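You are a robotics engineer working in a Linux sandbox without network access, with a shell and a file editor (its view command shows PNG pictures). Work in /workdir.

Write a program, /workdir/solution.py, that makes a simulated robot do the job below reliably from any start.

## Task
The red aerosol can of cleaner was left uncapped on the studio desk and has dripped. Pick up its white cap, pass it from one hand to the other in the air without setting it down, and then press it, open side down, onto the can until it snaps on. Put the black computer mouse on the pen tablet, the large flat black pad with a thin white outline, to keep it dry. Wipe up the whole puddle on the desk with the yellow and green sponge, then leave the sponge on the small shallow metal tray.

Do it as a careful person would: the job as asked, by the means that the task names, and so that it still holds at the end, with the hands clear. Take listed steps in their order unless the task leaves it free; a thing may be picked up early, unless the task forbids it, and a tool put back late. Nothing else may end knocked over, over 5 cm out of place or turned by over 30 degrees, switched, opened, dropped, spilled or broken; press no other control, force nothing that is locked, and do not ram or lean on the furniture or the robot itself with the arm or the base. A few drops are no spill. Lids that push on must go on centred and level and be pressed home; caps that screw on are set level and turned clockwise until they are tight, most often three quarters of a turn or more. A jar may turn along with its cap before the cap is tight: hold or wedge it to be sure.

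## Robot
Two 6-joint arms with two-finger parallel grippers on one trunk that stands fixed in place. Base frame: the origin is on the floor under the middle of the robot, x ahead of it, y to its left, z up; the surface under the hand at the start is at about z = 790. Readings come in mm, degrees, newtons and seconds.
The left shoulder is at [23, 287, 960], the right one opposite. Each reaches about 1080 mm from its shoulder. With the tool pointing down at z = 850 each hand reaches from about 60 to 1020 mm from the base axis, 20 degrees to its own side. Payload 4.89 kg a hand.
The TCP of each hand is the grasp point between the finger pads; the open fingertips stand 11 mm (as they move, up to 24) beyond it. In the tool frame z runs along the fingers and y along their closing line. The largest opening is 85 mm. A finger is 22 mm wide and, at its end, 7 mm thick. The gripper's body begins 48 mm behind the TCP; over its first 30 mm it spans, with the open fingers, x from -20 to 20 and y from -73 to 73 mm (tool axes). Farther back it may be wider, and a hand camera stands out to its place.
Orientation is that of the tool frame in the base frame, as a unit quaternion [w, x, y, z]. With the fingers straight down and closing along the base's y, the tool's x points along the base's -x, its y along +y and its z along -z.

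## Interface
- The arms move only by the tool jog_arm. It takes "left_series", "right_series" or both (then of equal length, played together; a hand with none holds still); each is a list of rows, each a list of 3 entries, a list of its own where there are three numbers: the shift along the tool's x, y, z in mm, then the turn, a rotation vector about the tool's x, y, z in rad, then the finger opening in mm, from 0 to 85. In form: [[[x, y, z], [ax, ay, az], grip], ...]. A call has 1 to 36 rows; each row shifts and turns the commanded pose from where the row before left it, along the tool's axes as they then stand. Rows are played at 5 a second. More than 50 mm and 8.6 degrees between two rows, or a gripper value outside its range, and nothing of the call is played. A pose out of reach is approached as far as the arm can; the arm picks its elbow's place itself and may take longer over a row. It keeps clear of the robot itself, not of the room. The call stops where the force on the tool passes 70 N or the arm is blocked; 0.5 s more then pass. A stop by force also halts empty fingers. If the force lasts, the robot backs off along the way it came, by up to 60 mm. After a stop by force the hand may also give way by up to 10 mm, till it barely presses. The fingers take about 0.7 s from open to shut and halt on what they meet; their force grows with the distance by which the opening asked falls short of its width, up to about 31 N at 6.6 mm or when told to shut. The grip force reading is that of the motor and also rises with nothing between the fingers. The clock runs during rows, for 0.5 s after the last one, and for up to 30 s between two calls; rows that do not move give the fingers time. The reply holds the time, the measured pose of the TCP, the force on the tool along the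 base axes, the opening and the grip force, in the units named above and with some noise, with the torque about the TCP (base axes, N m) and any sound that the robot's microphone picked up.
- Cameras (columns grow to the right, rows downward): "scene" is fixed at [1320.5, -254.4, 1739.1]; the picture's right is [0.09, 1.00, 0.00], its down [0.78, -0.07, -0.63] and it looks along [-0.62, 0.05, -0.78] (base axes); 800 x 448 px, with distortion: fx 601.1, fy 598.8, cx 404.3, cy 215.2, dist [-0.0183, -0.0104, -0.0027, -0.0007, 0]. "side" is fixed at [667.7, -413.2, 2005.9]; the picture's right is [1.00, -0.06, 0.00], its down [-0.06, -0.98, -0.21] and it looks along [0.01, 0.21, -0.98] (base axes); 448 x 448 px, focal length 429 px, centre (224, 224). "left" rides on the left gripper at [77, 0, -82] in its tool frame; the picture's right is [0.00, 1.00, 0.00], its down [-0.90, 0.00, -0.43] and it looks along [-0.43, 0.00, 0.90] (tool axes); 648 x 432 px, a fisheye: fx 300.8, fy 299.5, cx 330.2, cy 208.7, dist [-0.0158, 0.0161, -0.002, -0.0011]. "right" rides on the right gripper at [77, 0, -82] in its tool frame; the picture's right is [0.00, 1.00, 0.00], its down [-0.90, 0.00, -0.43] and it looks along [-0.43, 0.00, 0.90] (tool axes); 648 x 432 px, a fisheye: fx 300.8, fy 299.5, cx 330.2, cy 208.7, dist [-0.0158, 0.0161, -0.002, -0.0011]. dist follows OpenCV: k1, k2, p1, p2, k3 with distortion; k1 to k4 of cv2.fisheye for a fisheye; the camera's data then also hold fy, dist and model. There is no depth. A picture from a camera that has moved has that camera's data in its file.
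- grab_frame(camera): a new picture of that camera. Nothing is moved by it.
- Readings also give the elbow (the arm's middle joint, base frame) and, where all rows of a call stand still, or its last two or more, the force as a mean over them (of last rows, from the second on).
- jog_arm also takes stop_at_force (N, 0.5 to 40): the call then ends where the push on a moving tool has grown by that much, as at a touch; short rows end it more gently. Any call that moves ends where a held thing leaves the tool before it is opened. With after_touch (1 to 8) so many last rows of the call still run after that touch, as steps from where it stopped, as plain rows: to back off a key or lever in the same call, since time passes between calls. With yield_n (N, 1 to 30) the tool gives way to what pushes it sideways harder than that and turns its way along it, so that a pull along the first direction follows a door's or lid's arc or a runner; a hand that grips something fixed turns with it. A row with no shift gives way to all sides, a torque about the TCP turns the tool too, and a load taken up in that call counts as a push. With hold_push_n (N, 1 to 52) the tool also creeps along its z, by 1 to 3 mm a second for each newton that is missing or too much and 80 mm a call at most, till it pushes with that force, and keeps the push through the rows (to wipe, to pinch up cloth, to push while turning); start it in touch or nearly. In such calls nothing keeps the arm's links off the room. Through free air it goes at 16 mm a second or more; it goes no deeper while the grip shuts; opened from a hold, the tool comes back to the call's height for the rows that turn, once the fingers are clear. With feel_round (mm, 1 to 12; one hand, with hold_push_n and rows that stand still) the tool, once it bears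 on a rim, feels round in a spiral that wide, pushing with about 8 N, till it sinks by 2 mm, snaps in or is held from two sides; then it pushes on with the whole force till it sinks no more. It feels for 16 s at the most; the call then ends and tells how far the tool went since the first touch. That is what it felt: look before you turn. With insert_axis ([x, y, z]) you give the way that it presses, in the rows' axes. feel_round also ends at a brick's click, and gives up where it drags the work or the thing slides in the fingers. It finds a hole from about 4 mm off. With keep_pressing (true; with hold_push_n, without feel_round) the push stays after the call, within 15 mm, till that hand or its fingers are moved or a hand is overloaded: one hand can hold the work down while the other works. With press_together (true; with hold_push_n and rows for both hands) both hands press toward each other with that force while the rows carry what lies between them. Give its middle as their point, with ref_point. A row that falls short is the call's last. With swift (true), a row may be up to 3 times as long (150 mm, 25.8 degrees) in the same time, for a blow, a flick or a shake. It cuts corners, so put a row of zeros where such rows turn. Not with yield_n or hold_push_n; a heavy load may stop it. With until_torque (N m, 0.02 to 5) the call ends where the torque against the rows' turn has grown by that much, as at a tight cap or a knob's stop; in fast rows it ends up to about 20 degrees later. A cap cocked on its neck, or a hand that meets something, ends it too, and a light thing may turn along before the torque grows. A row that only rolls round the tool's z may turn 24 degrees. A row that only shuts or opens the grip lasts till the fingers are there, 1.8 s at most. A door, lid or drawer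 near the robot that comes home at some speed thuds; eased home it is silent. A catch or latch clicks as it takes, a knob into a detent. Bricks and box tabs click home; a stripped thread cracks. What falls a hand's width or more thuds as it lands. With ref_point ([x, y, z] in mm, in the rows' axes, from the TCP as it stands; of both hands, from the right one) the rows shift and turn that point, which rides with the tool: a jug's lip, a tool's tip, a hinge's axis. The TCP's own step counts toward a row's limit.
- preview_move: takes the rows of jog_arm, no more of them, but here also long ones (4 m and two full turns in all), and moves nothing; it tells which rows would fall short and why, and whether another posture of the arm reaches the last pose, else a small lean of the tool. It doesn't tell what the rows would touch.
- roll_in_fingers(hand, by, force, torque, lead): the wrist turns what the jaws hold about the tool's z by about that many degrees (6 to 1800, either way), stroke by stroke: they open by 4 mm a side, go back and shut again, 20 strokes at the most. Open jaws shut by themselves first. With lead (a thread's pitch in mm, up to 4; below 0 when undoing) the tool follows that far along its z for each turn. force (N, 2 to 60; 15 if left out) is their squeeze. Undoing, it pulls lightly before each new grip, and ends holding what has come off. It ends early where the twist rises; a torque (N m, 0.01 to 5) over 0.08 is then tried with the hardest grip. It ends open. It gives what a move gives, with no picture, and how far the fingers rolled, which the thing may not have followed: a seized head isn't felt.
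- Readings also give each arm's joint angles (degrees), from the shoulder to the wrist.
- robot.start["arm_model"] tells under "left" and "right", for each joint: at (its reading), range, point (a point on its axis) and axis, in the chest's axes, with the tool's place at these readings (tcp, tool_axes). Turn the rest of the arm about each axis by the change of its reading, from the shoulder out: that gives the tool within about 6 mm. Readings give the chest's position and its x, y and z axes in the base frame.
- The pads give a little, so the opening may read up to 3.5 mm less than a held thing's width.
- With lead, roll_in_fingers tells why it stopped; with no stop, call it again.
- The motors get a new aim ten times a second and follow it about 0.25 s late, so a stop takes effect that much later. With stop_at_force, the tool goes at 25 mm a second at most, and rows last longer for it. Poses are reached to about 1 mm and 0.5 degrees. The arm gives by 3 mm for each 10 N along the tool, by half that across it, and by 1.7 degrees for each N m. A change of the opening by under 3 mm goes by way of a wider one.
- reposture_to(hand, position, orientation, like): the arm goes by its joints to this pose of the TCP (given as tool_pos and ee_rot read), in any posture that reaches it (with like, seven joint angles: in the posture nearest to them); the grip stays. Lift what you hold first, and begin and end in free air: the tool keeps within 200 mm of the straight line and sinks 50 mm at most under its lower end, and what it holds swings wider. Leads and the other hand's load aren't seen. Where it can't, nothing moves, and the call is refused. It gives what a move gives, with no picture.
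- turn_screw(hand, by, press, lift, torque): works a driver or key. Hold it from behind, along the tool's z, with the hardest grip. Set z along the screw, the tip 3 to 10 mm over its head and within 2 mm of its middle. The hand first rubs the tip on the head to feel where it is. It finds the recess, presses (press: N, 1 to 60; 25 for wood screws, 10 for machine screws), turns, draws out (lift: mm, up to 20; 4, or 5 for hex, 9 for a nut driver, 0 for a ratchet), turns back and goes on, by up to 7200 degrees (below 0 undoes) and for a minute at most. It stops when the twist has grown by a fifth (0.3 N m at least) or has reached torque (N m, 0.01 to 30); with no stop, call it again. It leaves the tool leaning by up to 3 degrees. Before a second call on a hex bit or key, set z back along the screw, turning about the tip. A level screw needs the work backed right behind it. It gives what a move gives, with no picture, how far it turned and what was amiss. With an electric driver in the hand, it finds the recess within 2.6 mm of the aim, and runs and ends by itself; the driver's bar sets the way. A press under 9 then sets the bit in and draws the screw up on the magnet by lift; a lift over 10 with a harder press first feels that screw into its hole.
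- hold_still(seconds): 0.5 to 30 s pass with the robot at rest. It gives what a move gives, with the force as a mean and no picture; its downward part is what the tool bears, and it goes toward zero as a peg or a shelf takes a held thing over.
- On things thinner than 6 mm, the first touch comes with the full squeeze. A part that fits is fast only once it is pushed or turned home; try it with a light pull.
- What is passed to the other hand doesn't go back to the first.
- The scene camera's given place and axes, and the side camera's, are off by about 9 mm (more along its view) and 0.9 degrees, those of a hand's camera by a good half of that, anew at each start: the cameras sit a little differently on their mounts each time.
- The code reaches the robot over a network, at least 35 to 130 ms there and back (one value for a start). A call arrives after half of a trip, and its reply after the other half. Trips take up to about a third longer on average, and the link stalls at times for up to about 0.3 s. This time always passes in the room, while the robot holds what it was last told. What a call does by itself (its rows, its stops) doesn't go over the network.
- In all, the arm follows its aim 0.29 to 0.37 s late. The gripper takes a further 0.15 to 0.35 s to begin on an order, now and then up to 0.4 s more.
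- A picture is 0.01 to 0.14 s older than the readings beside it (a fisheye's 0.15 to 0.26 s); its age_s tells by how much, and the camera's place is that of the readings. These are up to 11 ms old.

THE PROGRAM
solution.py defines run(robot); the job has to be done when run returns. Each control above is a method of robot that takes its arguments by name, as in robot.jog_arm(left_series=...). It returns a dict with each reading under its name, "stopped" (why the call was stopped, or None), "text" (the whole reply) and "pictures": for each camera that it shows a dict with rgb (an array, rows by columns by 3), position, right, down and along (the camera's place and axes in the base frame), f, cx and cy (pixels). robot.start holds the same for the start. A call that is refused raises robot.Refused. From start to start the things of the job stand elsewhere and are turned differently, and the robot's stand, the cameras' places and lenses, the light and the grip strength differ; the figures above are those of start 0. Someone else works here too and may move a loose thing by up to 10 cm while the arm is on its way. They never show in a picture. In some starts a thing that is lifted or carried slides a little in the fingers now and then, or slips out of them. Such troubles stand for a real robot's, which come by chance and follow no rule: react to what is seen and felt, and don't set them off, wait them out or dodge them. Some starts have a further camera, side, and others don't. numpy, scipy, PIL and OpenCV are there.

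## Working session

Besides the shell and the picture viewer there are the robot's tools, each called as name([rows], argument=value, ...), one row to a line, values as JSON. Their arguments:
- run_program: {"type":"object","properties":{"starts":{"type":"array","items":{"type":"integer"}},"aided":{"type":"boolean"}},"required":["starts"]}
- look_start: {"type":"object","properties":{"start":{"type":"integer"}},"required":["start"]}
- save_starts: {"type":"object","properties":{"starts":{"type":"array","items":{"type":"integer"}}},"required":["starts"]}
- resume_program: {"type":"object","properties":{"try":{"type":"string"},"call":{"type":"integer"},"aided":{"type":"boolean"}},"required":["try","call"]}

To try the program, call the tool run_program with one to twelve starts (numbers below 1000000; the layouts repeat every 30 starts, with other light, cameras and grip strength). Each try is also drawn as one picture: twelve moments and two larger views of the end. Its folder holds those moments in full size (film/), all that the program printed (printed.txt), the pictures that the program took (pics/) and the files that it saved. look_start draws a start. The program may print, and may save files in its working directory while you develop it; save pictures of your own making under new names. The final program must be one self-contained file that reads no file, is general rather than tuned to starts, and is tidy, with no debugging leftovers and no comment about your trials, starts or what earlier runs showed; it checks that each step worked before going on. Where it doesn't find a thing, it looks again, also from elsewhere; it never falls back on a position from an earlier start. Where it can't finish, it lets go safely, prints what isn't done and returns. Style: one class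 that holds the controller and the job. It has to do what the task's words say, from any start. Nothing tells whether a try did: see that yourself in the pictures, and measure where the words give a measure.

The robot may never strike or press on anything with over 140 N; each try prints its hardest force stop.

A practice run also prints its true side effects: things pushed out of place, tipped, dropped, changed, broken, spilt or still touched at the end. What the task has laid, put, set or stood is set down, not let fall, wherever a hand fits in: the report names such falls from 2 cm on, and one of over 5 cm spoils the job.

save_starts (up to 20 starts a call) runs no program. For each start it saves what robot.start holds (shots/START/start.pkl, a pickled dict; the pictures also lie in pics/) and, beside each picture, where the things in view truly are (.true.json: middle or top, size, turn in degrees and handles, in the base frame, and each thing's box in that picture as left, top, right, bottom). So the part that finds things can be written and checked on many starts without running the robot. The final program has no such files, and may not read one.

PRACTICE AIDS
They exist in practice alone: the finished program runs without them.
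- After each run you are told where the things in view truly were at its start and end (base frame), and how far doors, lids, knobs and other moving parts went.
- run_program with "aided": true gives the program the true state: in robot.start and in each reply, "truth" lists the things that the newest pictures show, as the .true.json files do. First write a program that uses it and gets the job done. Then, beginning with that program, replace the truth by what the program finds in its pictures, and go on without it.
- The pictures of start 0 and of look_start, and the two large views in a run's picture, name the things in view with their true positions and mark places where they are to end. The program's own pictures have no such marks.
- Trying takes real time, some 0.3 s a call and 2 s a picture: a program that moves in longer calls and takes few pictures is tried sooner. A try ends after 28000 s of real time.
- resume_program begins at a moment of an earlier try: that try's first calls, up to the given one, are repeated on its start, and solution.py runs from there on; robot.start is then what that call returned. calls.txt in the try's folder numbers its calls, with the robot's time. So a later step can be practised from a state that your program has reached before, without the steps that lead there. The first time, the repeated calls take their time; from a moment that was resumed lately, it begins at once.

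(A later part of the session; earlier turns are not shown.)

```bash
cd /workdir; cat dev/p_find.py dev/p_move.py
```

```text
    # Finding things

    @staticmethod
    def outline(name):
        """Points and normals, as complex numbers, of the edges by which a flat thing is known; and their height."""
        if name == 'mouse':
            turn = np.linspace(0, 2 * np.pi, 96, endpoint=False)
            normals = 37 * np.cos(turn) + 59j * np.sin(turn)
            return 59 * np.cos(turn) + 37j * np.sin(turn), normals / abs(normals), 10
        rectangles, height = {'tray': (((47, 35), (42, 30)), 14), 'tablet': (((190, 77), (186, 73)), 8)}[name]
        points, normals = [], []
        for a, b in rectangles:
            for normal, out, along in ((1, a, b), (1j, b, a), (-1, a, b), (-1j, b, a)):
                side = normal * (out + 1j * np.linspace(4 - along, along - 4, int(along / 1.5)))
                points.append(side)
                normals.append(np.full(len(side), normal))
        return np.concatenate(points), np.concatenate(normals), height

    @staticmethod
    def edges(image, step):
        """Thin edges as complex numbers: the angle is twice their normal's, the size tells how clear they are."""
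        dx, dy = np.gradient(cv2.GaussianBlur(image, (0, 0), 1.2 / step), step, axis=(0, 1))
        slope = dx + 1j * dy
        size = np.sqrt(np.mean(dx * dx + dy * dy, 2)) + 1e-6
        around = cv2.GaussianBlur(size, (0, 0), 3 / step)
        return np.mean(slope ** 2, 2) / size ** 2 * np.clip(2 * (size - around) / (around + 0.004), 0, 1)

    def edge_field(self, views, grid, step):
        """The edges that the views show on a level grid, and where anything is seen."""
        total, weights = 0, 0
        for view in views:
            top, weight = self.top_view(view, 'log', grid, 65)
            total, weights = total + weight * self.edges(top, step), weights + weight
        return total / np.maximum(weights, 0.3), np.minimum(weights / 0.3, 1)

    def match_outline(self, name, views, area, count=4):
        """The best places (score, x, y, yaw) for a thing's outline within an area."""
        points, normals, height = self.outline(name)
        size, step = abs(points).max(), 1.5
        grid = self.grid(np.add(area, np.array([-1, 1, -1, 1]) * (size + 6)), DESK + height, step)
        field, seen = self.edge_field(views, grid, step)
        coarse = ndimage.gaussian_filter(field, 1.2)[::2, ::2].astype(np.complex64)
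        shape = [fft.next_fast_len(n) for n in coarse.shape]
        spectrum = fft.fft2(coarse, shape)
        yaws = np.arange(0, np.pi, 7 / size)
        scores = []
        for turn in np.exp(1j * yaws):
            kernel = np.zeros(shape, np.complex64)
            cells = np.round(points * turn / (2 * step))
            np.add.at(kernel, (cells.real.astype(int), cells.imag.astype(int)), (normals * turn) ** 2)
            scores.append(fft.ifft2(spectrum * fft.fft2(kernel).conj()).real[:coarse.shape[0], :coarse.shape[1]])
        best, which = np.max(scores, 0), np.argmax(scores, 0)
        x, y = grid[::2, ::2, 0], grid[::2, ::2, 1]
        best[(x < area[0]) | (x > area[1]) | (y < area[2]) | (y > area[3])] = -np.inf

        def sample(layer, place):
            turn = np.exp(1j * place[2] / size)
            cells = (points * turn + complex(*(place[:2] - grid[0, 0, :2]))) / step
            return ndimage.map_coordinates(layer, [cells.real, cells.imag], order=1), normals * turn

        def misfit(place):
            edges, turned = sample(field, place)
            return -np.mean((edges * turned.conj() ** 2).real)

        found = []
        for _ in range(count):
            cell = np.unravel_index(best.argmax(), best.shape)
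            start = np.array([x[cell], y[cell], yaws[which[cell]] * size])
            best[np.hypot(x - start[0], y - start[1]) < 25] = -np.inf
            fit = optimize.minimize(misfit, start, method='Nelder-Mead', options=dict(
                initial_simplex=start + 2 * np.eye(4, 3), xatol=0.1, fatol=1e-3))
            score = -fit.fun / max(sample(seen, fit.x)[0].mean(), 0.7)
            found.append(np.array([score, *fit.x[:2], np.degrees(fit.x[2] / size)]))
        return sorted(found, key=lambda place: -place[0])

    def facing(self, view, points, step=0.75, margin=25):
        """The part of a view around some points, redrawn as a camera that faces them would show it."""
        position = self.eye(view)[0]
        middle = points.mean(0)
        along = (middle - position) / np.linalg.norm(middle - position)
        first = np.cross(view['axes'][0], along)
        first /= np.linalg.norm(first)
        basis = np.array([first, np.cross(along, first), along])
        distance = np.linalg.norm(middle - position)

        def flat(p):
            local = (p - position) @ basis.T
            return local[:, :2] * distance / np.maximum(local[:, 2:], 1)

        low, high = flat(points).min(0) - margin, flat(points).max(0) + margin
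        if along @ view['axes'][2] < 0.45 or (high - low).max() > 500:
            return None
        pixels = self.project(view, middle + self.grid((low[0], high[0], low[1], high[1]), 0, step) @ basis)
        pixels = pixels.astype(np.float32)
        image = cv2.remap(view['log'], pixels, None, cv2.INTER_CUBIC, borderMode=cv2.BORDER_REPLICATE)
        clear = cv2.remap(view['clear'], pixels, None, cv2.INTER_NEAREST)
        field = self.edges(image, step) * clear
        return dict(cells=lambda p: ((flat(p) - low) / step).astype(np.float32), clear=clear, image=image - view['desk'],
                    fields=[ndimage.gaussian_filter(field, blur / step) for blur in (2.5, 0.6)])

    def fit_solid(self, name, views, place, free):
        """Fits a thing's silhouette to the views; gives how well it fits, its place and the colours inside."""
        points, place = self.solid(name), np.array(place, float)
        parts = [part for part in (self.facing(view, self.placed(points, place)) for view in views) if part]
        samples = np.linspace(0, 1, 90, endpoint=False)

        def score(values, level):
            place[free] = values
            body, total, seen = self.placed(points, place), 0, 0
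            for part in parts:
                hull = cv2.convexHull(part['cells'](body))[:, 0] @ (1, 1j)
                sides = np.roll(hull, -1) - hull
                length = np.r_[0, np.cumsum(abs(sides))]
                side = np.searchsorted(length, samples * length[-1], 'right') - 1
                along = sides[side] / abs(sides[side])
                cells = hull[side] + along * (samples * length[-1] - length[side])
                edges = ndimage.map_coordinates(part['fields'][level], [cells.real, cells.imag], order=1)
                total -= np.mean((edges * along.conj() ** 2).real)
                seen += ndimage.map_coordinates(part['clear'], [cells.real, cells.imag], order=1).mean()
            return total / max(seen, 0.6)

        for level, spread in enumerate((5, 1.5)):
            start = place[free].copy()
            fit = optimize.minimize(lambda values: -score(values, level), start, method='Nelder-Mead', options=dict(
                initial_simplex=start + spread * np.eye(len(free) + 1, len(free)), xatol=0.1, fatol=1e-3))
            quality = score(fit.x, level)
        colours = [np.zeros((0, 3))]
        for part in parts:
            inside = np.zeros(part['clear'].shape, np.uint8)
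            hull = cv2.convexHull(part['cells'](self.placed(points, place)))
            cv2.fillConvexPoly(inside, hull[:, 0, ::-1].astype(np.int32), 1)
            colours.append(part['image'][inside * part['clear'] > 0])
        return quality, place, np.concatenate(colours)

    @staticmethod
    def colour(name, log):
        """Where colours, taken as logarithms relative to the desk's, are of this kind."""
        red, green, blue = np.moveaxis(log, -1, 0)
        return {'white': lambda: np.minimum(green, np.minimum(red, blue)) > 0.55,
                'red': lambda: (red - green > 0.5) & (red - blue > 0.45),
                'green': lambda: (green - red > 0.18) & (green - blue > 0.1) & (green > 0.2),
                'yellow': lambda: (green - blue > 0.35) & (red - green < 0.35) & (green > 0.2)}[name]()

    def share(self, views, colours, grid):
        """The share of the views that show one of these colours at each point of a grid."""
        for view in views:
            view['paint'] = np.any([self.colour(c, view['tint']) for c in colours], 0).astype(np.float32)
        return self.blend(views, 'paint', grid, 72)[0]

    def colour_peaks(self, views, area, colours, heights, radius, count=5):
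        """Places (x, y, yaw) where the views agree on a compact upright thing of these colours."""
        step = 3.0
        grids = [self.grid(np.add(area, (-75, 75, -75, 75)), DESK + height, step) for height in heights]
        agree = np.mean([self.share(views, colours, grid) for grid in grids], 0) ** 4
        offsets = step * (np.arange(-25, 26)[:, None] + 1j * np.arange(-25, 26))
        inner, ring = abs(offsets) < radius - 4, abs(abs(offsets) - radius - 18) < 9
        score = cv2.filter2D(agree, -1, inner / inner.sum() - 1.5 * ring / ring.sum())[25:-25, 25:-25]
        grid, peaks = grids[0][25:-25, 25:-25, :2], []
        while len(peaks) < count and score.max() > 0.1:
            i, j = np.unravel_index(score.argmax(), score.shape)
            mass = agree[i:i + 51, j:j + 51] * (abs(offsets) < radius + 15)
            middle = np.average(offsets, weights=mass)
            yaw = np.angle(np.sum(mass * (offsets - middle) ** 2), deg=True) / 2
            peaks.append((*grid[i, j] + (middle.real, middle.imag), yaw))
            score[np.linalg.norm(grid - grid[i, j], axis=2) < 40] = 0
        return peaks

    def looks_like(self, name, colours):
        """Whether the colours inside a fitted silhouette suit the thing."""
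        if len(colours) < 200:
            return False
        white, red, green, yellow = (self.colour(c, colours) for c in ('white', 'red', 'green', 'yellow'))
        return {'cap': white.mean() > 0.6 and red.mean() < 0.15,
                'can': red.mean() > 0.04 and (red | white).mean() > 0.5,
                'sponge': (green | yellow).mean() > 0.6,
                'mouse': white.mean() < 0.6 and green.mean() < 0.2 and colours[:, 1].std() > 0.1}[name]

    def find(self, name, views, area=WORKSPACE):
        """A thing's place within an area (x from, x to, y from, y to), or None."""
        if name in ('tray', 'tablet'):
            fits = [(q, np.array([x, y, DESK, yaw, 0, 0])) for q, x, y, yaw in self.match_outline(name, views, area)]
        else:
            if name == 'mouse':
                starts = [found[1:] for found in self.match_outline(name, views, area)]
            elif name == 'sponge':
                starts = self.colour_peaks(views, area, ('green', 'yellow'), (30,), 45)
            elif name == 'cap':
                starts = self.colour_peaks(views, area, ('white',), (12, 26, 40), 28)
            else:
                starts = self.colour_peaks(views, area, ('white', 'red'), (10, 60, 110, 150), 28, 8)
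            if name in self.place:
                starts.append(self.place[name][[0, 1, 3]])
            fits = []
            for x, y, yaw in starts:
                free = [0, 1] if name in ('cap', 'can') else [0, 1, 3]
                quality, place, colours = self.fit_solid(name, views, (x, y, self.support((x, y)), yaw, 0, 0), free)
                if self.looks_like(name, colours):
                    fits.append((quality, place))
        quality, place = max(fits, key=lambda fit: fit[0], default=(0, None))
        self.fits = fits
        return place if quality > {'cap': 0.45, 'can': 0.25, 'mouse': 0.25, 'sponge': 0.2, 'tray': 0.4, 'tablet': 0.4}[name] else None

    def find_puddle(self, views):
        """The wet points (x, y): a dark patch that is bluer than the desk all round it."""
        step = 3.0
        grid = self.grid(WORKSPACE, DESK, step)
        tint, seen = self.blend(views, 'tint', grid, 45)
        tint = cv2.GaussianBlur(tint, (0, 0), 0.8)
        blue = np.clip(128 + 200 * (tint[..., 2] - tint[..., 0]), 0, 255).astype(np.uint8)
        excess = (blue.astype(float) - cv2.medianBlur(blue, 71)) / 200
        dark = seen & (abs(tint[..., 1]) < 0.45)
        labels, count = ndimage.label(ndimage.binary_opening(dark & (excess > 0.13), iterations=2))
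        best, wet = 0, np.zeros((0, 2))
        for label in range(1, count + 1):
            patch = labels == label
            if not 1200 < patch.sum() * step ** 2 < 30000:
                continue
            ring = ndimage.binary_dilation(patch, iterations=7) & ~ndimage.binary_dilation(patch, iterations=3)
            contrast = np.median(excess[patch]) - np.percentile(excess[ring], 75)
            merit = contrast * np.sqrt(patch.sum()) * (np.mean(dark[ring] & (abs(excess[ring]) < 0.1)) - 0.4)
            if contrast > 0.1 and merit > best:
                best, wet = merit, grid[patch][:, :2]
        return wet

    def find_residue(self, views):
        """The points in and round the puddle that are still wet, and whether all of the puddle's place was seen."""
        step = 2.0
        low, high = self.puddle.min(0) - 50, self.puddle.max(0) + 50
        grid = self.grid((low[0], high[0], low[1], high[1]), DESK, step)
        tint, seen = self.blend(views, 'tint', grid, 50)
        tint = cv2.GaussianBlur(tint, (0, 0), 0.8)
        distance = spatial.cKDTree(self.puddle).query(grid[..., :2])[0]
        dark = seen & (abs(tint[..., 1] - np.median(tint[seen & (distance < 30), 1])) < 0.4)
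        blue = tint[..., 2] - tint[..., 0]
        excess = blue - np.median(blue[dark & (distance > 8) & (distance < 30)])
        self.excess = excess * dark
        wet = ndimage.binary_opening(dark & (distance < 30) & (excess > 0.12), np.ones((2, 2)))
        return grid[wet][:, :2], seen[distance < 6].mean() > 0.98

    def find_keys(self, views):
        """The front corner (x, y) of the keyboard whose white keys stand behind the things."""
        grid = self.grid(WORKSPACE, DESK + 66, 2.0)
        white = ndimage.binary_opening(self.share(views, ('white',), grid) > 0.7, np.ones((8, 8)))
        white &= grid[..., 0] > self.place['can'][0]
        labels, count = ndimage.label(ndimage.binary_closing(white, np.ones((1, 9))))
        if count:
            keys = labels == 1 + np.argmax(np.bincount(labels.ravel())[1:])
            columns = keys.any(0)
            if columns.sum() > 75:
                return np.array([np.percentile(grid[keys.argmax(0), 0, 0][columns], 30), grid[0, columns, 1].min()])
        return None

    # Moving

    def jog(self, hand, rows, **options):
        """Plays rows; gives why they were stopped, or None. Raises if the hand has lost its load."""
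        for first in range(0, len(rows), 36):
            self.state = self.robot.jog_arm(**{hand + '_series': rows[first:first + 36]}, **options)
            self.heard += str(self.state.get('heard') or '')
            stopped = self.state['stopped']
            if self.load[hand]:
                name = self.load[hand]['name']
                if 'left the tool' in (stopped or '') or self.state[hand + '_opening'] < 0.6 * HELD[name][0]:
                    self.load[hand] = None
                    self.place[name] = np.r_[self.pose(hand)[:2], DESK, self.pose(hand)[3], 0, 0]
                    raise RuntimeError(f'the {name} slipped out of the {hand} hand')
            if stopped:
                return stopped
        return None

    def follow(self, hand, path, speed=None, **options):
        """Moves along a path of poses with a soft start and end, at most at speed mm a row."""
        speed = speed or (28 if self.load[hand] else 45)
        path = np.vstack([self.pose(hand), path])
        steps = np.diff(path, axis=0)
        effort = np.maximum(np.linalg.norm(steps[:, :3], axis=1) / speed, abs(steps[:, 3:]).sum(1) / 8)
        total = np.r_[0, np.cumsum(effort + 1e-6)]
        u = np.linspace(0, 1, int(1.5 * total[-1]) + 2)
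        u = u if options else u * u * (3 - 2 * u)
        poses = np.stack([np.interp(u * total[-1], total, column) for column in path.T], 1)
        axes = self.axes(poses)
        rows = [[(a.T @ shift).tolist(), Rotation.from_matrix(a.T @ b).as_rotvec().tolist(), self.grip[hand]]
                for a, b, shift in zip(axes, axes[1:], np.diff(poses[:, :3], axis=0))]
        return self.jog(hand, rows + [[[0, 0, 0], [0, 0, 0], self.grip[hand]]], **options)

    def move(self, hand, path, speed=None):
        """Moves through free air and checks that the hand got there."""
        goal = np.reshape(path, (-1, 6))[-1]
        stopped = self.follow(hand, path, speed)
        miss = self.pose(hand) - goal
        if not stopped and (np.linalg.norm(miss[:3]) > 2.5 or abs(miss[3:]).max() > 1.5):
            stopped = self.follow(hand, goal, speed) if np.linalg.norm(miss[:3]) < 30 else None
            miss = self.pose(hand) - goal
        if stopped or np.linalg.norm(miss[:3]) > 8 or abs(miss[3:]).max() > 5:
            raise RuntimeError(f'the {hand} hand did not get to {np.round(goal)}: {stopped or "it fell short"}')

    def travel(self, hand, goal):
        self.move(hand, self.route(hand, np.asarray(goal, float))[1:])

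    def feel(self, hand, goal, force, speed=6):
        """Moves gently toward a pose; gives whether the hand met something on the way."""
        return self.follow(hand, goal, speed, stop_at_force=force) is not None

    def fingers(self, hand, opening):
        self.grip[hand] = float(opening)
        self.jog(hand, [[[0, 0, 0], [0, 0, 0], self.grip[hand]]] * 3)

    def close_on(self, hand, name, place):
        """Shuts the fingers on a thing at a place and checks that they hold it."""
        self.fingers(hand, SHUT[name])
        opening = self.state[hand + '_opening']
        if not HELD[name][0] < opening < HELD[name][1]:
            self.fingers(hand, OPEN[name])
            raise RuntimeError(f'the {hand} hand missed the {name}: it closed to {opening} mm')
        pose = self.pose(hand)
        self.load[hand] = dict(name=name, height=pose[2] - place[2],
                               points=(self.placed(self.solid(name), place) - pose[:3]) @ self.axes(pose))
        self.place.pop(name, None)

    def release(self, hand):
        name = self.load[hand]['name']
        self.load[hand] = None
        self.fingers(hand, OPEN[name] + 4 * (OPEN[name] < 81))

    def park(self, hand):
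        if np.linalg.norm(self.pose(hand)[:3] - PARK[hand][:3]) > 20:
            self.travel(hand, PARK[hand])

    def holder(self, name):
        return next((hand for hand in SIDE if self.load[hand] and self.load[hand]['name'] == name), None)
```

```bash
cd /workdir; cat dev/p_plan.py
```

```text
    # Planning

    def arm(self, hand, poses):
        """Balls (x, y, z, radius) that cover the hand's body, wrist and forearm, and how much reach is to spare."""
        side, axes = SIDE[hand], self.axes(poses)
        shoulder, up = np.array([60, 420 * side, 960]), np.array([0, 0, 1])
        wrist = poses[..., :3] - 242 * axes[..., 2]
        radius = np.maximum(np.linalg.norm((wrist - shoulder)[..., :2], axis=-1), 135)
        azimuth = np.radians(self.bearing(hand, wrist)) + side * np.arcsin(134 / radius)
        ahead = np.stack([np.cos(azimuth), np.sin(azimuth), 0 * azimuth], -1)
        across = np.cross(up, ahead)
        link = np.cross(axes[..., 2], across)
        bend = np.linalg.norm(link, axis=-1)
        link /= np.maximum(bend, 1e-6)[..., None]
        joint = wrist - 100 * link
        end = joint + 127 * side * across
        out, high = np.sum((end - shoulder) * ahead, -1), end[..., 2] - shoulder[2]
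        span = np.hypot(out, high)
        rise = np.arctan2(high, out) + np.arccos(np.clip((425 ** 2 + span ** 2 - 392 ** 2) / (850 * span), -1, 1))
        elbow = shoulder + 425 * (np.cos(rise)[..., None] * ahead + np.sin(rise)[..., None] * up)
        forearm = np.degrees(np.arctan2(np.sum((end - elbow) * ahead, -1), (end - elbow)[..., 2])) % 360
        fold = forearm + np.degrees(np.arctan2(link[..., 2], np.sum(link * ahead, -1)))
        spare = np.min([2 * (805 - span), 2 * (out - 200), 5 * (270 - fold), 200 * (bend - 0.55),
                        3 * (155 - abs(poses[..., 3] - np.degrees(azimuth)))], 0)
        body = np.array([(0, 0, -100, 42), (0, 0, -140, 42), (0, 0, -190, 45), (0, 0, -242, 50), (-38, 0, -88, 22),
                         (-38, 0, -105, 22), (48, 0, -102, 24), (77, 0, -97, 22)], float)
        centres = [poses[..., :3] + axes @ ball[:3] for ball in body] + [joint + 50 * link, joint - 15 * link]
        centres += [(joint + end) / 2] + [end + part * (elbow - end) for part in np.linspace(-0.03, 1, 9)]
        radii = np.r_[body[:, 3], np.full(len(centres) - len(body), 52)]
        centres = np.stack(centres, -2)
        return np.concatenate([centres, np.broadcast_to(radii[:, None], (*centres.shape[:-1], 1))], -1), spare

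    def obstacles(self, skip):
        """What stands on the desk, as rounded boxes (x, y, yaw, half length, half width, corner radius, top)."""
        boxes = []
        for name, (x, y, z, yaw, _, _) in self.place.items():
            if name not in skip:
                length, width, height = SIZE[name]
                corner = width / 2 if name in ('cap', 'can', 'mouse') else 0
                boxes.append((x, y, yaw, length / 2, width / 2, corner, z + height + 21 * (name == 'can' and self.capped)))
        if self.keys is not None:
            x, y = self.keys
            boxes += [(x + 298, y + 560, 0, 300, 600, 0, DESK + 68), (x + 335, y, 0, 300, 1500, 0, DESK + 80),
                      (x + 530, y, 0, 300, 1500, 0, DESK + 600)]
        return boxes

    def room(self, hand, poses, opening=None, skip=(), alone=False):
        """How far the arm, the fingers and what they hold stay from everything else; below 0 out of reach too."""
        poses = np.asarray(poses, float)
        balls, spare = self.arm(hand, poses)
        points = np.concatenate(self.finger_parts(self.state[hand + '_opening'] if opening is None else opening))
        if self.load[hand]:
            points = np.concatenate([points, self.load[hand]['points'][::3]])
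        points = poses[..., None, :3] + points @ np.swapaxes(self.axes(poses), -1, -2)
        cloud = np.concatenate([balls, np.concatenate([points, 0 * points[..., :1]], -1)], -2)
        low = cloud[..., 2] - cloud[..., 3]
        gaps = np.full(low.shape, 2 * COMFORT)
        for x, y, yaw, length, width, corner, top in self.obstacles(skip):
            near = low < top + 2 * COMFORT
            p = cloud[near]
            local = (p[:, 0] - x + 1j * (p[:, 1] - y)) * np.exp(-1j * np.radians(yaw))
            u, v = abs(local.real) - length + corner, abs(local.imag) - width + corner
            aside = np.hypot(np.maximum(u, 0), np.maximum(v, 0)) + np.minimum(np.maximum(u, v), 0) - corner
            above = p[:, 2] - top
            gap = np.hypot(np.maximum(aside, 0), np.maximum(above, 0)) + np.minimum(np.maximum(aside, above), 0)
            gaps[near] = np.minimum(gaps[near], gap - p[:, 3])
        limits = [gaps.min(-1), spare, low[..., :balls.shape[-2]].min(-1) - DESK, 10 * (low.min(-1) - DESK + 15)]
        if not alone:
            other = self.pose(self.other(hand))
            theirs = np.r_[self.arm(self.other(hand), other)[0], [(*self.backed(other, 40)[:3], 65)]]
            mine = cloud[..., np.r_[:balls.shape[-2], balls.shape[-2]:cloud.shape[-2]:9], None, :]
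            apart = np.linalg.norm(mine[..., :3] - theirs[:, :3], axis=-1) - mine[..., 3] - theirs[:, 3]
            limits.append(apart.min((-1, -2)))
        return np.min(limits, 0)

    @staticmethod
    def other(hand):
        return 'left' if hand == 'right' else 'right'

    def route(self, hand, goal):
        """A smooth path to a pose that keeps its distance, and keeps a load low, over the desk and dry."""
        start = self.pose(hand)
        u = np.linspace(0, 1, 33)[:, None]
        line = start + u * (goal - start)
        bends = np.hstack([4 * u * (1 - u) ** 3, 6 * u ** 2 * (1 - u) ** 2, 4 * u ** 3 * (1 - u)])
        loaded = self.load[hand] and self.load[hand]['name'] != 'cap'
        wet = spatial.cKDTree(self.wet) if loaded and len(self.wet) and self.load[hand]['name'] == 'mouse' else None
        room = self.room(hand, line)
        if room.min() >= min(COMFORT, room[0], room[-1]) - 1 and not (wet and wet.query(line[:, :2])[0].min() < 45):
            return line

        def cost(paths):
            gaps = self.room(hand, paths)
            steps = np.linalg.norm(np.diff(paths[..., :4], axis=-2), axis=-1)
            price = 1 + 12 * np.clip(1 - gaps / COMFORT, 0, 3) ** 2 + 100 * (gaps < LEAST_ROOM)
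            if loaded:
                price += np.maximum(paths[..., 2] - DESK - 100, 0) / 40
                price += np.maximum(self.front - paths[..., 0], 0) / 10
            if wet:
                price += 2 * (wet.query(paths[..., :2])[0] < 45)
            return np.sum((price[:, 1:] + price[:, :-1]) * (steps + 5), 1)

        best = np.zeros((1, 3, 6))
        for spread in (170, 120, 80, 50, 30, 15):
            noise = self.random.normal(size=(90, 3, 6)) + self.random.normal(size=(90, 1, 6))
            trials = np.concatenate([best, best[self.random.integers(len(best), size=90)]
                                     + spread * noise * (0.7, 0.7, 0.7, 0.2, 0, 0)])
            best = trials[np.argsort(cost(line + bends @ trials))[:5]]
        path = line + bends @ best[0]
        if self.room(hand, path).min() < min(0, room[0], room[-1]) - 2:
            raise RuntimeError(f'the {hand} hand has no clear way')
        return path

    def pick_best(self, poses, rooms, faults, what):
        """Of poses with enough room, the one whose room less its faults is greatest."""
        merit = np.where(rooms >= LEAST_ROOM, np.minimum(rooms, COMFORT) - faults, -np.inf)
        if not np.isfinite(merit.max()):
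            raise RuntimeError(f'there is no room {what}')
        return poses.reshape(-1, 6)[merit.argmax()]

    def view_pose(self, hand, point, distance, aside=0):
        """A pose from which the hand's camera looks down on a point, past what the hand holds."""
        now = self.pose(hand)
        aim = np.array([-0.02, 0, 1] if self.load[hand] else [-0.3, 0, 0.95])
        turns = self.bearing(hand, np.asarray(point)) + np.arange(-90, 91, 15)
        yaw, pitch, more = np.array(list(itertools.product(turns, (-20, -10, 0, 15, 30), (0, 50, 100)))).T
        poses = np.stack([0 * yaw, 0 * yaw, 0 * yaw, yaw, pitch, 0 * yaw], -1)
        sight = self.axes(poses) @ aim
        poses[:, :3] = np.r_[point[:2], DESK] - sight * (distance + more[:, None]) - self.axes(poses) @ CAMERA
        faults = 0.4 * np.degrees(np.arccos(np.clip(-sight[:, 2], -1, 1))) + more / 10
        faults += abs(self.wrap(yaw - now[3] - aside)) / 20
        if 'can' in self.place:
            rays = np.r_[point[:2], DESK] - sight[:, None] * np.arange(20, 240, 20)[:, None]
            faults += np.maximum(90 - np.linalg.norm(rays[..., :2] - self.place['can'][:2], axis=-1).min(1), 0) / 4
        return self.pick_best(poses, self.room(hand, poses), faults, 'to look from')

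    def grasps(self, name, place, styles):
        """The poses that grip a thing at a place in these styles (turn from the thing's yaw, pitch, roll)."""
        styles = np.asarray(styles, float)
        poses = np.concatenate([0 * styles + place[:3], styles + (place[3], 0, 0)], -1)
        if name == 'cap':
            poses[..., 2] += 47
        else:
            pads = np.concatenate(self.finger_parts(SIZE[name][1])[:2])
            lowest = (self.axes(poses) @ pads.T)[..., 2, :].min(-1)
            poses[..., 2] += (3 if name == 'mouse' else 15 - 0.6 * abs(styles[..., 2])) - lowest
        return poses

    def grasp_room(self, hand, name, poses, skip=()):
        """The least room at grasps, on the way down to them and above them."""
        stages = np.stack([poses, self.backed(poses, 45), self.backed(poses, 100)])
        return self.room(hand, stages, OPEN[name], (name, *skip), alone=True).min(0)

    def goals(self, target):
        """Places for a thing on the tablet, on the tray or at the puddle, each with a fault."""
        if target == 'puddle':
            return [(np.r_[self.puddle.mean(0), DESK, yaw], abs(yaw) / 15) for yaw in range(-90, 91, 30)]
        x, y, _, yaw = self.place[target][:4]
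        top = DESK + SIZE[target][2]
        if target == 'tray':
            return [(np.array([x, y, top, yaw + turn]), 0) for turn in (-180, 0, 180)]
        return [(np.r_[self.placed([along, across, 0], self.place[target])[:2], top, turn], abs(along) / 10 + abs(across) / 4)
                for along in (-100, -50, 0, 50, 100) for across in (-15, 0, 15) for turn in range(-150, 151, 30)]

    def relays(self, hand, name):
        """Dry free places on the desk where the other hand can take a thing over, each with a fault."""
        places = [np.array([x + dx, y + dy, DESK, yaw]) for x, y in self.spare for dx in (-20, 10, 40)
                  for dy in (-30, 0, 30) for yaw in range(-150, 151, 30)]
        places = [p for p in places if self.is_free(name, p)]
        if not places:
            return []
        poses = np.array([self.grasps(name, p, [(turn, 0, 0) for turn in (-180, 0, 180)]) for p in places])
        rooms = self.grasp_room(self.other(hand), name, poses).max(1)
        return [(p, 15 + COMFORT - min(room, COMFORT)) for p, room in zip(places, rooms) if room > 10]

    def is_free(self, name, place):
        """Whether a thing put at a place stays clear of the puddle and of all other things."""
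        points = self.placed(self.solid(name)[:36] * (1, 1, 0), np.r_[place[:4], 0, 0])[:, :2]
        if len(self.wet) and spatial.distance.cdist(points, self.wet).min() < 25:
            return False
        return all(np.max(abs(self.within(other, points)) - np.divide(SIZE[other][:2], 2), 1).min() > 20
                   for other in self.place if other != name)

    def put_options(self, hand, name, target, tilts):
        """For each tilt (pitch, roll) of the hand, the poses that set a thing down, their room and their faults."""
        goals = self.goals(target) if target else []
        count = len(goals)
        goals += self.relays(hand, name) if target != 'puddle' else []
        if not goals:
            raise RuntimeError(f'there is no place for the {name}')
        poses = np.array([self.grasps(name, place, [(0, *tilt) for tilt in tilts]) for place, _ in goals])
        rooms = np.concatenate([self.grasp_room(hand, name, part, skip)
                                for part, skip in ((poses[:count], (target,)), (poses[count:], ())) if len(part)])
        return poses, rooms, np.array([fault for _, fault in goals])[:, None]

    def choose_grasp(self, name, target):
        """The hand and the style of grasp with which a thing is best picked up and brought to a target."""
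        rolls = (0, -8, 8, -15, 15) if name == 'sponge' else (0,)
        tilts = np.array(list(itertools.product((0, -10, 10, -20, 20, -30, 30), rolls)), float)
        styles = np.array([[(turn, *tilt) for tilt in tilts] for turn in (-360, -180, 0, 180, 360)])
        options = []
        for hand in SIDE:
            _, rooms, faults = self.put_options(hand, name, target, tilts * (1, 0))
            onward = np.where(rooms >= LEAST_ROOM, np.minimum(rooms, COMFORT) - faults, -np.inf).max(0)
            poses = self.grasps(name, self.place[name], styles)
            rooms = self.grasp_room(hand, name, poses)
            merit = np.where(rooms >= LEAST_ROOM, 25 * np.sqrt(np.clip(rooms / COMFORT, 0, 1)), -np.inf) + onward
            merit -= abs(tilts) @ (0.2, 0.5) + abs(poses[..., 3] - self.bearing(hand, poses)) / 40
            options.append((merit.max(), hand, styles.reshape(-1, 3)[merit.argmax()]))
        merit, hand, style = max(options, key=lambda option: option[0])
        if not np.isfinite(merit):
            raise RuntimeError(f'neither hand has room to take the {name}')
        return hand, style

    def strokes(self, hand, last_yaw):
        """A zigzag of overlapping strokes over the wet points that bends round what stands near."""
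        pose, step = self.pose(hand), 6.0
        height = DESK + self.load[hand]['height'] - 4
        best, chosen = -np.inf, None
        for yaw in np.arange(-150, 151, 15):
            turn = np.exp(1j * np.radians(yaw))
            wet = (self.wet @ (1, 1j)) / turn
            lanes = np.linspace(wet.real.min() + 12, wet.real.max() - 12, int(np.ptp(wet.real) / 28) + 1)
            lanes += wet.real.mean() - lanes.mean() if len(lanes) == 1 else 0
            across = np.arange(wet.real.min() - 36, wet.real.max() + 36, step)
            along = np.arange(wet.imag.min() - 40, wet.imag.max() + 52, 2 * step)
            cells = (across + 1j * along[:, None]) * turn
            poses = np.stack(np.broadcast_arrays(cells.real, cells.imag, height, yaw, pose[4], 0), -1)
            rooms = self.room(hand, poses, skip=('sponge',), alone=True)
            labels, count = ndimage.label((rooms > 8) & (cells.real > self.front - 12))
            if not count:
                continue
            free = labels == 1 + np.argmax(np.bincount(labels.ravel())[1:])
            rows = np.flatnonzero(free.any(1))
            path, passes = [], 0
            for number, lane in enumerate(lanes):
                columns = np.argmin(abs(across - lane) + 1e3 * ~free[rows], 1)
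                offset = abs(wet.real - np.interp(wet.imag, along[rows], across[columns]))
                passes += np.clip((42 - offset) / 10, 0, 1) * (wet.imag > along[rows[0]]) * (wet.imag < along[rows[-1]])
                path.append(poses[rows, columns][::1 - 2 * (number % 2)])
            merit = 100 * np.mean(np.minimum(passes, 1)) + 10 * np.mean(np.minimum(passes, 2))
            merit += np.minimum(self.room(hand, np.concatenate(path), skip=('sponge',), alone=True), COMFORT).mean() / 4
            merit -= abs(yaw - pose[3]) / 60 + abs(self.wrap(yaw, 180)) / 30
            if last_yaw is not None:
                merit += min(abs(self.wrap(yaw - last_yaw, 180)), 45) / 8
            if merit > best and len(rows) > 2:
                best, chosen = merit, path
        if chosen is None:
            raise RuntimeError('there is no room to wipe')
        return chosen
```

```bash
cd /workdir; cat dev/p_job.py; cat dev/wrap.py; cat dev/build.sh
```

```text
    # Looking for things

    def survey(self):
        """Looks over the desk with both hands, calibrates their cameras and finds everything."""
        views = [self.make_view(hand, self.state['pictures'][hand]) for hand in SIDE]
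        for hand in SURVEY:
            for pose in SURVEY[hand]:
                self.move(hand, pose)
                views.append(self.look(hand))
        self.calibrate(views)
        self.note(views)
        if len(self.place) < len(SIZE) or self.puddle is None or self.keys is None:
            self.note(views + [view for hand in SIDE for view in self.sweep(hand, 1)])

    def note(self, views):
        """Finds in the views whatever is not known yet."""
        for name in ('tablet', 'tray', 'can', 'cap', 'mouse', 'sponge'):
            place = None if name in self.place else self.find(name, views)
            if place is not None:
                self.place[name] = place
                self.say(f'the {name} is at {place[:2].round()}')
        if self.keys is None and 'can' in self.place:
            self.keys = self.find_keys(views)
        if self.puddle is None:
            self.wet = self.find_puddle(views)
            if len(self.wet):
                self.puddle, self.front = self.wet, self.wet[:, 0].min()

    def sweep(self, hand, variant):
        """Pictures of a hand's half of the desk; each variant takes them from elsewhere."""
        self.park(self.other(hand))
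        views = []
        for pose in SURVEY[hand]:
            pose = np.add(pose, ((0, 0, 0, 0, 0, 0), (40, -70 * SIDE[hand], 0, -0.5 * pose[3], 15, 0))[variant])
            if self.room(hand, pose) > 10:
                self.travel(hand, pose)
                views.append(self.look(hand))
        return views

    def view_of(self, hand, point, distance=280, aside=0):
        self.travel(hand, self.view_pose(hand, point, distance, aside))
        return self.look(hand)

    def update(self, name, views):
        """Looks for a thing round its last place; gives whether the views show it."""
        x, y = self.place[name][:2]
        place = self.find(name, views, (x - 135, x + 135, y - 135, y + 135))
        if place is None:
            return False
        if name in ('mouse', 'sponge', 'tray', 'tablet'):
            place[3] = self.place[name][3] + self.wrap(place[3] - self.place[name][3], 180)
        if np.linalg.norm(place[:2] - (x, y)) > 15:
            self.say(f'the {name} is now at {place[:2].round()}')
        self.place[name] = place
        return True

    def locate(self, name, hand=None):
        """Finds a thing anew: from above its last place, from the side, then all over the desk."""
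        if name in self.place:
            hand = hand or ('left' if self.place[name][1] > 0 else 'right')
            self.park(self.other(hand))
            views = []
            for distance, aside in ((330 if name in ('can', 'tablet') else 260, 0), (340, 70)):
                views.append(self.view_of(hand, self.place[name], distance, aside))
                if self.update(name, views):
                    return
        for variant in (0, 1):
            views = [view for hand in SIDE if not self.load[hand] for view in self.sweep(hand, variant)]
            place = self.find(name, views) if views else None
            if place is not None:
                self.place[name] = place
                return
        raise RuntimeError(f'the {name} is nowhere to be seen')

    # Picking up and setting down

    def pick(self, name, choose):
        """Picks a thing up with the hand and in the style that choose() gives; gives the hand."""
        if name not in self.place:
            self.locate(name)
        for _ in range(4):
            hand, style = choose()
            expected = self.place[name].copy()
            self.park(self.other(hand))
            self.grip[hand] = 85.0
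            self.travel(hand, self.backed(self.grasps(name, expected, style), 100))
            views = [self.look(hand)]
            if not self.update(name, views):
                self.locate(name, hand)
                continue
            grasp = self.grasps(name, self.place[name], style)
            if np.linalg.norm(self.place[name][:2] - expected[:2]) < 12 and self.grasp_room(hand, name, grasp) > 1:
                break
        else:
            raise RuntimeError(f'the {name} is not where it can be gripped')
        place = self.place[name]
        self.grip[hand] = float(OPEN[name])
        self.move(hand, self.backed(grasp, 60))
        if self.feel(hand, grasp, 6):
            raise RuntimeError(f'the {hand} hand met something on its way down to the {name}')
        self.close_on(hand, name, place)
        self.load[hand]['tilt'] = style[1:] * (1, name != 'sponge')
        self.move(hand, [self.raised(grasp, 15), self.raised(self.backed(grasp, 45), 15)], 15)
        return hand

    def put(self, hand, target):
        """Sets a hand's load down on a target, or else on a free place for the other hand."""
        name = self.load[hand]['name']
        poses, rooms, faults = self.put_options(hand, name, target, [self.load[hand]['tilt']])
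        faults = faults + abs(poses[..., 3] - self.pose(hand)[3]) / 30
        pose = self.pick_best(poses, rooms, faults, f'to set the {name} down')
        level = self.support(pose[:2])
        pose[2] = level + self.load[hand]['height']
        self.travel(hand, self.raised(pose, 45))
        if not self.feel(hand, self.raised(pose, -12 if name == 'mouse' else -25), 2.5, 3):
            raise RuntimeError(f'the {name} did not touch down')
        pose = self.pose(hand)
        self.release(hand)
        self.place[name] = np.r_[pose[:2], level, pose[3], 0, 0]
        self.move(hand, [self.backed(pose, 40), self.backed(pose, 100)], 20)
        self.say(f'the {name} is set down at {pose[:2].round()}')
        views = [self.look(hand)]
        if not self.update(name, views):
            self.locate(name, hand)

    def rests_on(self, name, target):
        """Whether a thing lies well within the tablet or squarely on the tray."""
        if name not in self.place or target not in self.place:
            return False
        place = self.place[name]
        if target == 'tray':
            return (np.all(abs(self.within(target, place)) < (14, 11))
                    and abs(self.wrap(place[3] - self.place[target][3], 180)) < 20)
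        return np.all(abs(self.within(target, self.placed(self.solid(name), place))) < (205, 92))

    def bring(self, name, target):
        """Brings a thing onto a target, by way of the desk and the other hand if one cannot reach both."""
        for _ in range(4):
            hand = self.holder(name)
            if not hand and self.rests_on(name, target):
                self.locate(target)
                if not self.update(name, [self.look('left' if self.place[target][1] > 0 else 'right')]):
                    self.locate(name)
                if self.rests_on(name, target):
                    return
            if target not in self.place:
                self.locate(target)
            hand = hand or self.pick(name, lambda: self.choose_grasp(name, target))
            if self.put_options(hand, name, target, [self.load[hand]['tilt']])[1][:len(self.goals(target))].max() > 10:
                self.update(target, [self.view_of(hand, self.place[target], 200)])
            self.put(hand, target)
        raise RuntimeError(f'the {name} does not lie on the {target}')

    # The cap

    def cap_pose(self, hand, foot, turn=0):
        """The level hand that holds the upright cap from the side with the cap's foot at this point."""
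        yaw = self.bearing(hand, np.asarray(foot)) + turn
        return self.backed(np.r_[foot[:2], foot[2] + 21, yaw, 83, 0], 6)

    def choose_cap_grasp(self):
        """The hand and the style of grasp for the cap; the other hand has to reach the can."""
        styles = np.array(list(itertools.product(range(-180, 181, 10), (0, 10, 20), (0,))), float)
        options = []
        for hand in [self.giver] if self.giver else SIDE:
            poses = self.grasps('cap', self.place['cap'], styles)
            rooms = np.minimum(self.grasp_room(hand, 'cap', poses), self.press_turn(self.other(hand))[1])
            merit = np.where(rooms >= LEAST_ROOM, np.minimum(rooms, COMFORT), -np.inf) + 10 * (hand == 'left')
            merit -= 0.5 * styles[:, 1] + abs(poses[:, 3] + 65 * SIDE[hand]) / 15
            options.append((merit.max(), hand, styles[merit.argmax()]))
        merit, hand, style = max(options, key=lambda option: option[0])
        if not np.isfinite(merit):
            raise RuntimeError('neither hand has room to take the cap')
        return hand, style

    def press_turn(self, hand):
        """The best direction from which a hand presses the cap on, and the room that it has there."""
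        foot = self.place['can'][:3] + (0, 0, CAP_SEAT)
        turns = np.arange(-40, 41, 10)
        rooms = self.room(hand, [self.cap_pose(hand, foot, turn) for turn in turns], 57, ('can', 'cap'), alone=True)
        best = np.argmax(np.minimum(rooms, COMFORT) - abs(turns) / 5)
        return turns[best], rooms[best]

    def pass_cap(self, giver):
        """Passes the cap in the air: the giver holds it from above, the other hand takes it from the side."""
        taker, now = self.other(giver), self.pose(giver)
        feet = np.array([(now[0] + dx, now[1] + dy, DESK + dz) for dx in range(-30, 121, 30)
                         for dy in range(-90, 91, 30) for dz in (215, 235, 255)])
        taking = np.array([self.cap_pose(taker, foot) for foot in feet])
        giving = np.c_[feet + (0, 0, 47), taking[:, 3] - 90 * SIDE[giver], np.tile(now[4:], (len(feet), 1))]
        rooms = np.minimum(self.room(giver, [giving, self.backed(giving, 70)], 75, alone=True),
                           self.room(taker, [taking, self.backed(taking, 100)], 85, alone=True)).min(0)
        faults = np.linalg.norm(feet[:, :2] - now[:2] - (20, 0), axis=1) / 10 + (feet[:, 2] - DESK - 215) / 8
        give = self.pick_best(giving, rooms, faults, 'to pass the cap')
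        take = self.cap_pose(taker, give[:3] - (0, 0, 47))
        self.grip[taker] = 85.0
        self.travel(taker, self.backed(take, 130))
        self.travel(giver, give)
        place = np.r_[give[:3] - (0, 0, 47), 0, 0, 0]
        quality, seen, _ = self.fit_solid('cap', [self.look(giver), self.look(taker)], place, [0, 1, 2, 4, 5])
        self.say(f'hand-over fit {quality:.2f} {(seen - place).round(1)}')
        self.move(taker, self.backed(take, 60))
        if self.feel(taker, take, 6):
            self.move(taker, self.backed(take, 100))
            raise RuntimeError('the second hand met something before the cap')
        self.close_on(taker, 'cap', place)
        self.load[giver] = None
        self.fingers(giver, 72)
        self.move(giver, self.backed(give, 75), 25)
        self.fingers(taker, 0)
        self.say(f'the cap is passed from the {giver} hand to the {taker}')

    def watch_can(self, hand, yaw):
        """Brings a hand to where it sees the can's top across the direction of the other hand."""
        top = self.place['can'][:3] + (0, 0, 190)
        turn, pitch, distance = np.array(list(itertools.product(range(-30, 31, 10), (10, 20, 30), (240, 280)))).T
        poses = np.stack([0 * turn, 0 * turn, 0 * turn, yaw - 90 * SIDE[hand] + turn, pitch, 0 * turn], -1).astype(float)
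        poses[:, :3] = top - (self.axes(poses) @ (-0.36, 0, 0.93)) * distance[:, None] - self.axes(poses) @ CAMERA
        faults = abs(turn) / 5 + abs(pitch - 30) / 3 + distance / 20
        self.grip[hand] = 85.0
        self.travel(hand, self.pick_best(poses, self.room(hand, poses), faults, 'to watch the can from'))

    def cap_in_hand(self, hand, views):
        """Where the cap that a hand holds really is."""
        pose = self.pose(hand)
        foot, axis = (self.axes(pose) @ self.load[hand][key] for key in ('foot', 'axis'))
        place = np.r_[pose[:3] + foot, 0, np.degrees(np.arcsin(-axis[1])), np.degrees(np.arctan2(axis[0], axis[2]))]
        quality, seen, _ = self.fit_solid('cap', views, place, [0, 1, 2, 4, 5])
        self.say(f'cap in hand {quality:.2f} {(seen - place).round(1)}')
        return seen if quality > 0.3 else place

    def remember_cap(self, hand, place):
        pose = self.pose(hand)
        foot, top = self.placed([(0, 0, 0), (0, 0, 1)], place)
        self.load[hand].update(foot=(foot - pose[:3]) @ self.axes(pose), axis=(top - foot) @ self.axes(pose))

    def held_over(self, hand, foot, yaw):
        """The pose that holds the cap upright with its foot at a point."""
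        axis = self.load[hand]['axis']
        pose = np.array([0, 0, 0, yaw, np.clip(np.degrees(np.arctan2(-axis[0], -axis[2])), 55, 89), 0])
        pose[:3] = foot - self.axes(pose) @ self.load[hand]['foot']
        return pose

    def press_cap(self, hand):
        """Centres the cap over the can by sight and presses it down; gives whether it snapped on."""
        watcher = self.other(hand)
        pose = self.pose(hand)
        self.remember_cap(hand, np.r_[self.backed(pose, -6)[:3] - (0, 0, 21), 0, 0, 0])
        for _ in range(6):
            can = self.place['can']
            yaw = self.bearing(hand, can) + self.press_turn(hand)[0]
            above = self.held_over(hand, can[:3] + (0, 0, 212), yaw)
            if np.linalg.norm(self.pose(hand)[:2] - above[:2]) > 25:
                self.watch_can(watcher, yaw)
                if not self.update('can', [self.look(watcher)]):
                    self.locate('can', watcher)
                if np.linalg.norm(self.place['can'][:2] - can[:2]) > 25:
                    continue
                self.travel(hand, self.raised(above, 15))
            self.move(hand, above, 12)
            views = [self.look(watcher), self.look(hand)]
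            cap = self.cap_in_hand(hand, views)
            self.remember_cap(hand, cap)
            if not self.update('can', views[:1]):
                self.locate('can', watcher)
                self.watch_can(watcher, yaw)
            elif np.linalg.norm(cap[:2] - self.place['can'][:2]) < 5 and abs(cap[4:]).max() < 6:
                break
        seat = self.held_over(hand, self.place['can'][:3] + (0, 0, CAP_SEAT), yaw)
        self.move(hand, self.raised(seat, 42), 10)
        self.heard = ''
        if not self.feel(hand, self.raised(seat, 5), 12, 4) or 'snap' not in self.heard:
            self.feel(hand, np.r_[self.pose(hand)[:2], seat[2] - 14, seat[3:]], 20, 1.5)
        self.say(f'press {self.heard} {self.pose(hand) - seat} {self.state[hand + "_force"]}')
        return 'snap' in self.heard

    def cap_seen_on_can(self, hand):
        """The place of the cap if the hand's camera shows it on the can's top, else None."""
        views = [self.look(hand)]
        place = self.place['can'] + (0, 0, CAP_SEAT, 0, 0, 0)
        quality, seen, colours = self.fit_solid('cap', views, place, [2, 4, 5])
        self.say(f'cap on can {quality:.2f} {(seen - place).round(1)}')
        return seen if quality > 0.35 and self.looks_like('cap', colours) else None

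    def cap_can(self):
        """Picks the cap up, passes it to the other hand and presses it onto the can."""
        if 'can' not in self.place:
            self.locate('can')
        if not self.holder('cap'):
            self.giver = self.pick('cap', self.choose_cap_grasp)
            self.spare.append(self.pose(self.giver)[:2])
        taker = self.other(self.giver)
        if self.load[self.giver]:
            self.pass_cap(self.giver)
        for _ in range(3):
            snapped = self.press_cap(taker)
            pose = self.pose(taker)
            self.load[taker] = None
            self.fingers(taker, 85)
            seen = self.cap_seen_on_can(self.giver)
            self.capped = True
            if snapped:
                self.move(taker, self.backed(pose, 90), 20)
                return
        raise RuntimeError('the cap did not snap on')

    # The puddle

    def wipe(self):
        """Wipes over the puddle with the sponge until the camera shows no wet spot."""
        if self.puddle is None:
            raise RuntimeError('the puddle is nowhere to be seen')
        hand = self.holder('sponge') or self.pick('sponge', lambda: self.choose_grasp('sponge', 'puddle'))
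        yaw = None
        for _ in range(5):
            lanes = self.strokes(hand, yaw)
            start, yaw = lanes[0][0], lanes[0][0][3]
            self.travel(hand, self.raised(start, 50))
            if not self.feel(hand, self.raised(start, -15), 2.5, 4):
                raise RuntimeError('the sponge did not touch the desk')
            self.say(f'wiping {len(lanes)} lanes at {self.pose(hand).round()}')
            for lane in lanes:
                lane[:, 2] = self.pose(hand)[2]
                if self.follow(hand, lane, 14, hold_push_n=6):
                    raise RuntimeError('the sponge met something')
            self.move(hand, self.raised(self.pose(hand), 50), 15)
            views = []
            for aside in (0, 60):
                views.append(self.view_of(hand, self.puddle.mean(0), 270, aside))
                wet, seen = self.find_residue(views)
                if seen:
                    break
            self.say(f'{4 * len(wet)} mm2 still wet, {seen}')
            self.wet = wet if seen or len(wet) else self.puddle
            if not len(self.wet):
                self.spare.append(self.puddle.mean(0))
                return
        raise RuntimeError('some of the puddle is left')

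    # The job

    def say(self, text):
        print(f'{self.state["time"]:6.1f} s: {text}')

    def back_off(self):
        """Lifts both hands clear after a step went wrong."""
        for hand in SIDE:
            pose = self.pose(hand)
            if pose[2] < DESK + 100:
                self.follow(hand, self.backed(pose, 70), 15)

    def attempt(self, label, step, tries=6):
        for _ in range(tries):
            try:
                step()
                self.say(f'done: {label}')
                return True
            except (RuntimeError, self.robot.Refused) as trouble:
                self.say(str(trouble))
                self.back_off()
        return False

    def run(self):
        self.survey()
        steps = (('cap pressed onto the can', self.cap_can),
                 ('mouse on the tablet', lambda: self.bring('mouse', 'tablet')),
                 ('puddle wiped up', self.wipe),
                 ('sponge on the tray', lambda: self.bring('sponge', 'tray')))
        undone = [label for label, step in steps if not self.attempt(label, step)]
        for hand in SIDE:
            self.park(hand)
        print('Not done: ' + ', '.join(undone) if undone else 'The job is done.')


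def run(robot):
    DeskJob(robot).run()
import sys,pickle,traceback,copy,time; sys.path.insert(0,'/workdir/dev')
import numpy as np
np.set_printoptions(suppress=True,precision=1,linewidth=200)
import built
class Dev(built.DeskJob):
    def __init__(s,robot):
        super().__init__(robot); s.log=[]; s.out=open('out.txt','w',buffering=1); s.truth={}; s.t0=time.time()
    def say(s,t): print(f'{s.state["time"]:6.1f} [{len(s.log)}] {t}',file=s.out)
    def look(s,hand):
        r=s.robot.grab_frame(camera=hand)
        for t in r.get('truth') or []:
            if 'key' not in t['name']: s.truth[t['name']]=t
        return s.make_view(hand,r['pictures'][hand])
    def make_view(s,hand,pic):
        s.log.append(dict(cam=hand,tag='',pic=pic,r={k:v for k,v in s.state.items() if k not in('pictures','truth','text')},truth=dict(s.truth),load=copy.deepcopy(s.load),place=copy.deepcopy(s.place),mount=dict(s.mount)))
        return super().make_view(hand,pic)
    def find(s,name,views,*a):
        p=super().find(name,views,*a)
        s.say(f'  find {name} {None if p is None else p[:4]} '+' '.join(f'{q:.2f}@{int(f[0])},{int(f[1])}' for q,f in sorted(s.fits,key=lambda f:-f[0])[:3])); return p
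    def jog(s,hand,rows,**o):
        try: return super().jog(hand,rows,**o)
        finally:
            if s.state['stopped'] or s.state.get('heard'): s.say(f"  {hand} {s.pose(hand)} F{s.state[hand+'_force']} {(s.state['stopped'] or '')[:45]} {s.state.get('heard') or ''}")
    def close_on(s,hand,*a):
        super().close_on(hand,*a); s.say(f"  grip {hand} {s.pose(hand)} {s.state[hand+'_opening']} {s.state[hand+'_gripper_force']}")
    def go(s,f=None):
        try: (f or s.run)()
        except Exception: traceback.print_exc(file=s.out); print('CRASH')
        s.say(f'real {time.time()-s.t0:.0f} {s.mount}'); pickle.dump(s.log,open('log.pkl','wb'))
cd /workdir; cat dev/p_{head,cam,find,plan,move,job}.py > dev/built.py
cat > solution.py <<'END'
import sys; sys.path.insert(0,'/workdir/dev')
from wrap import Dev
def run(robot): Dev(robot).go()
END
```

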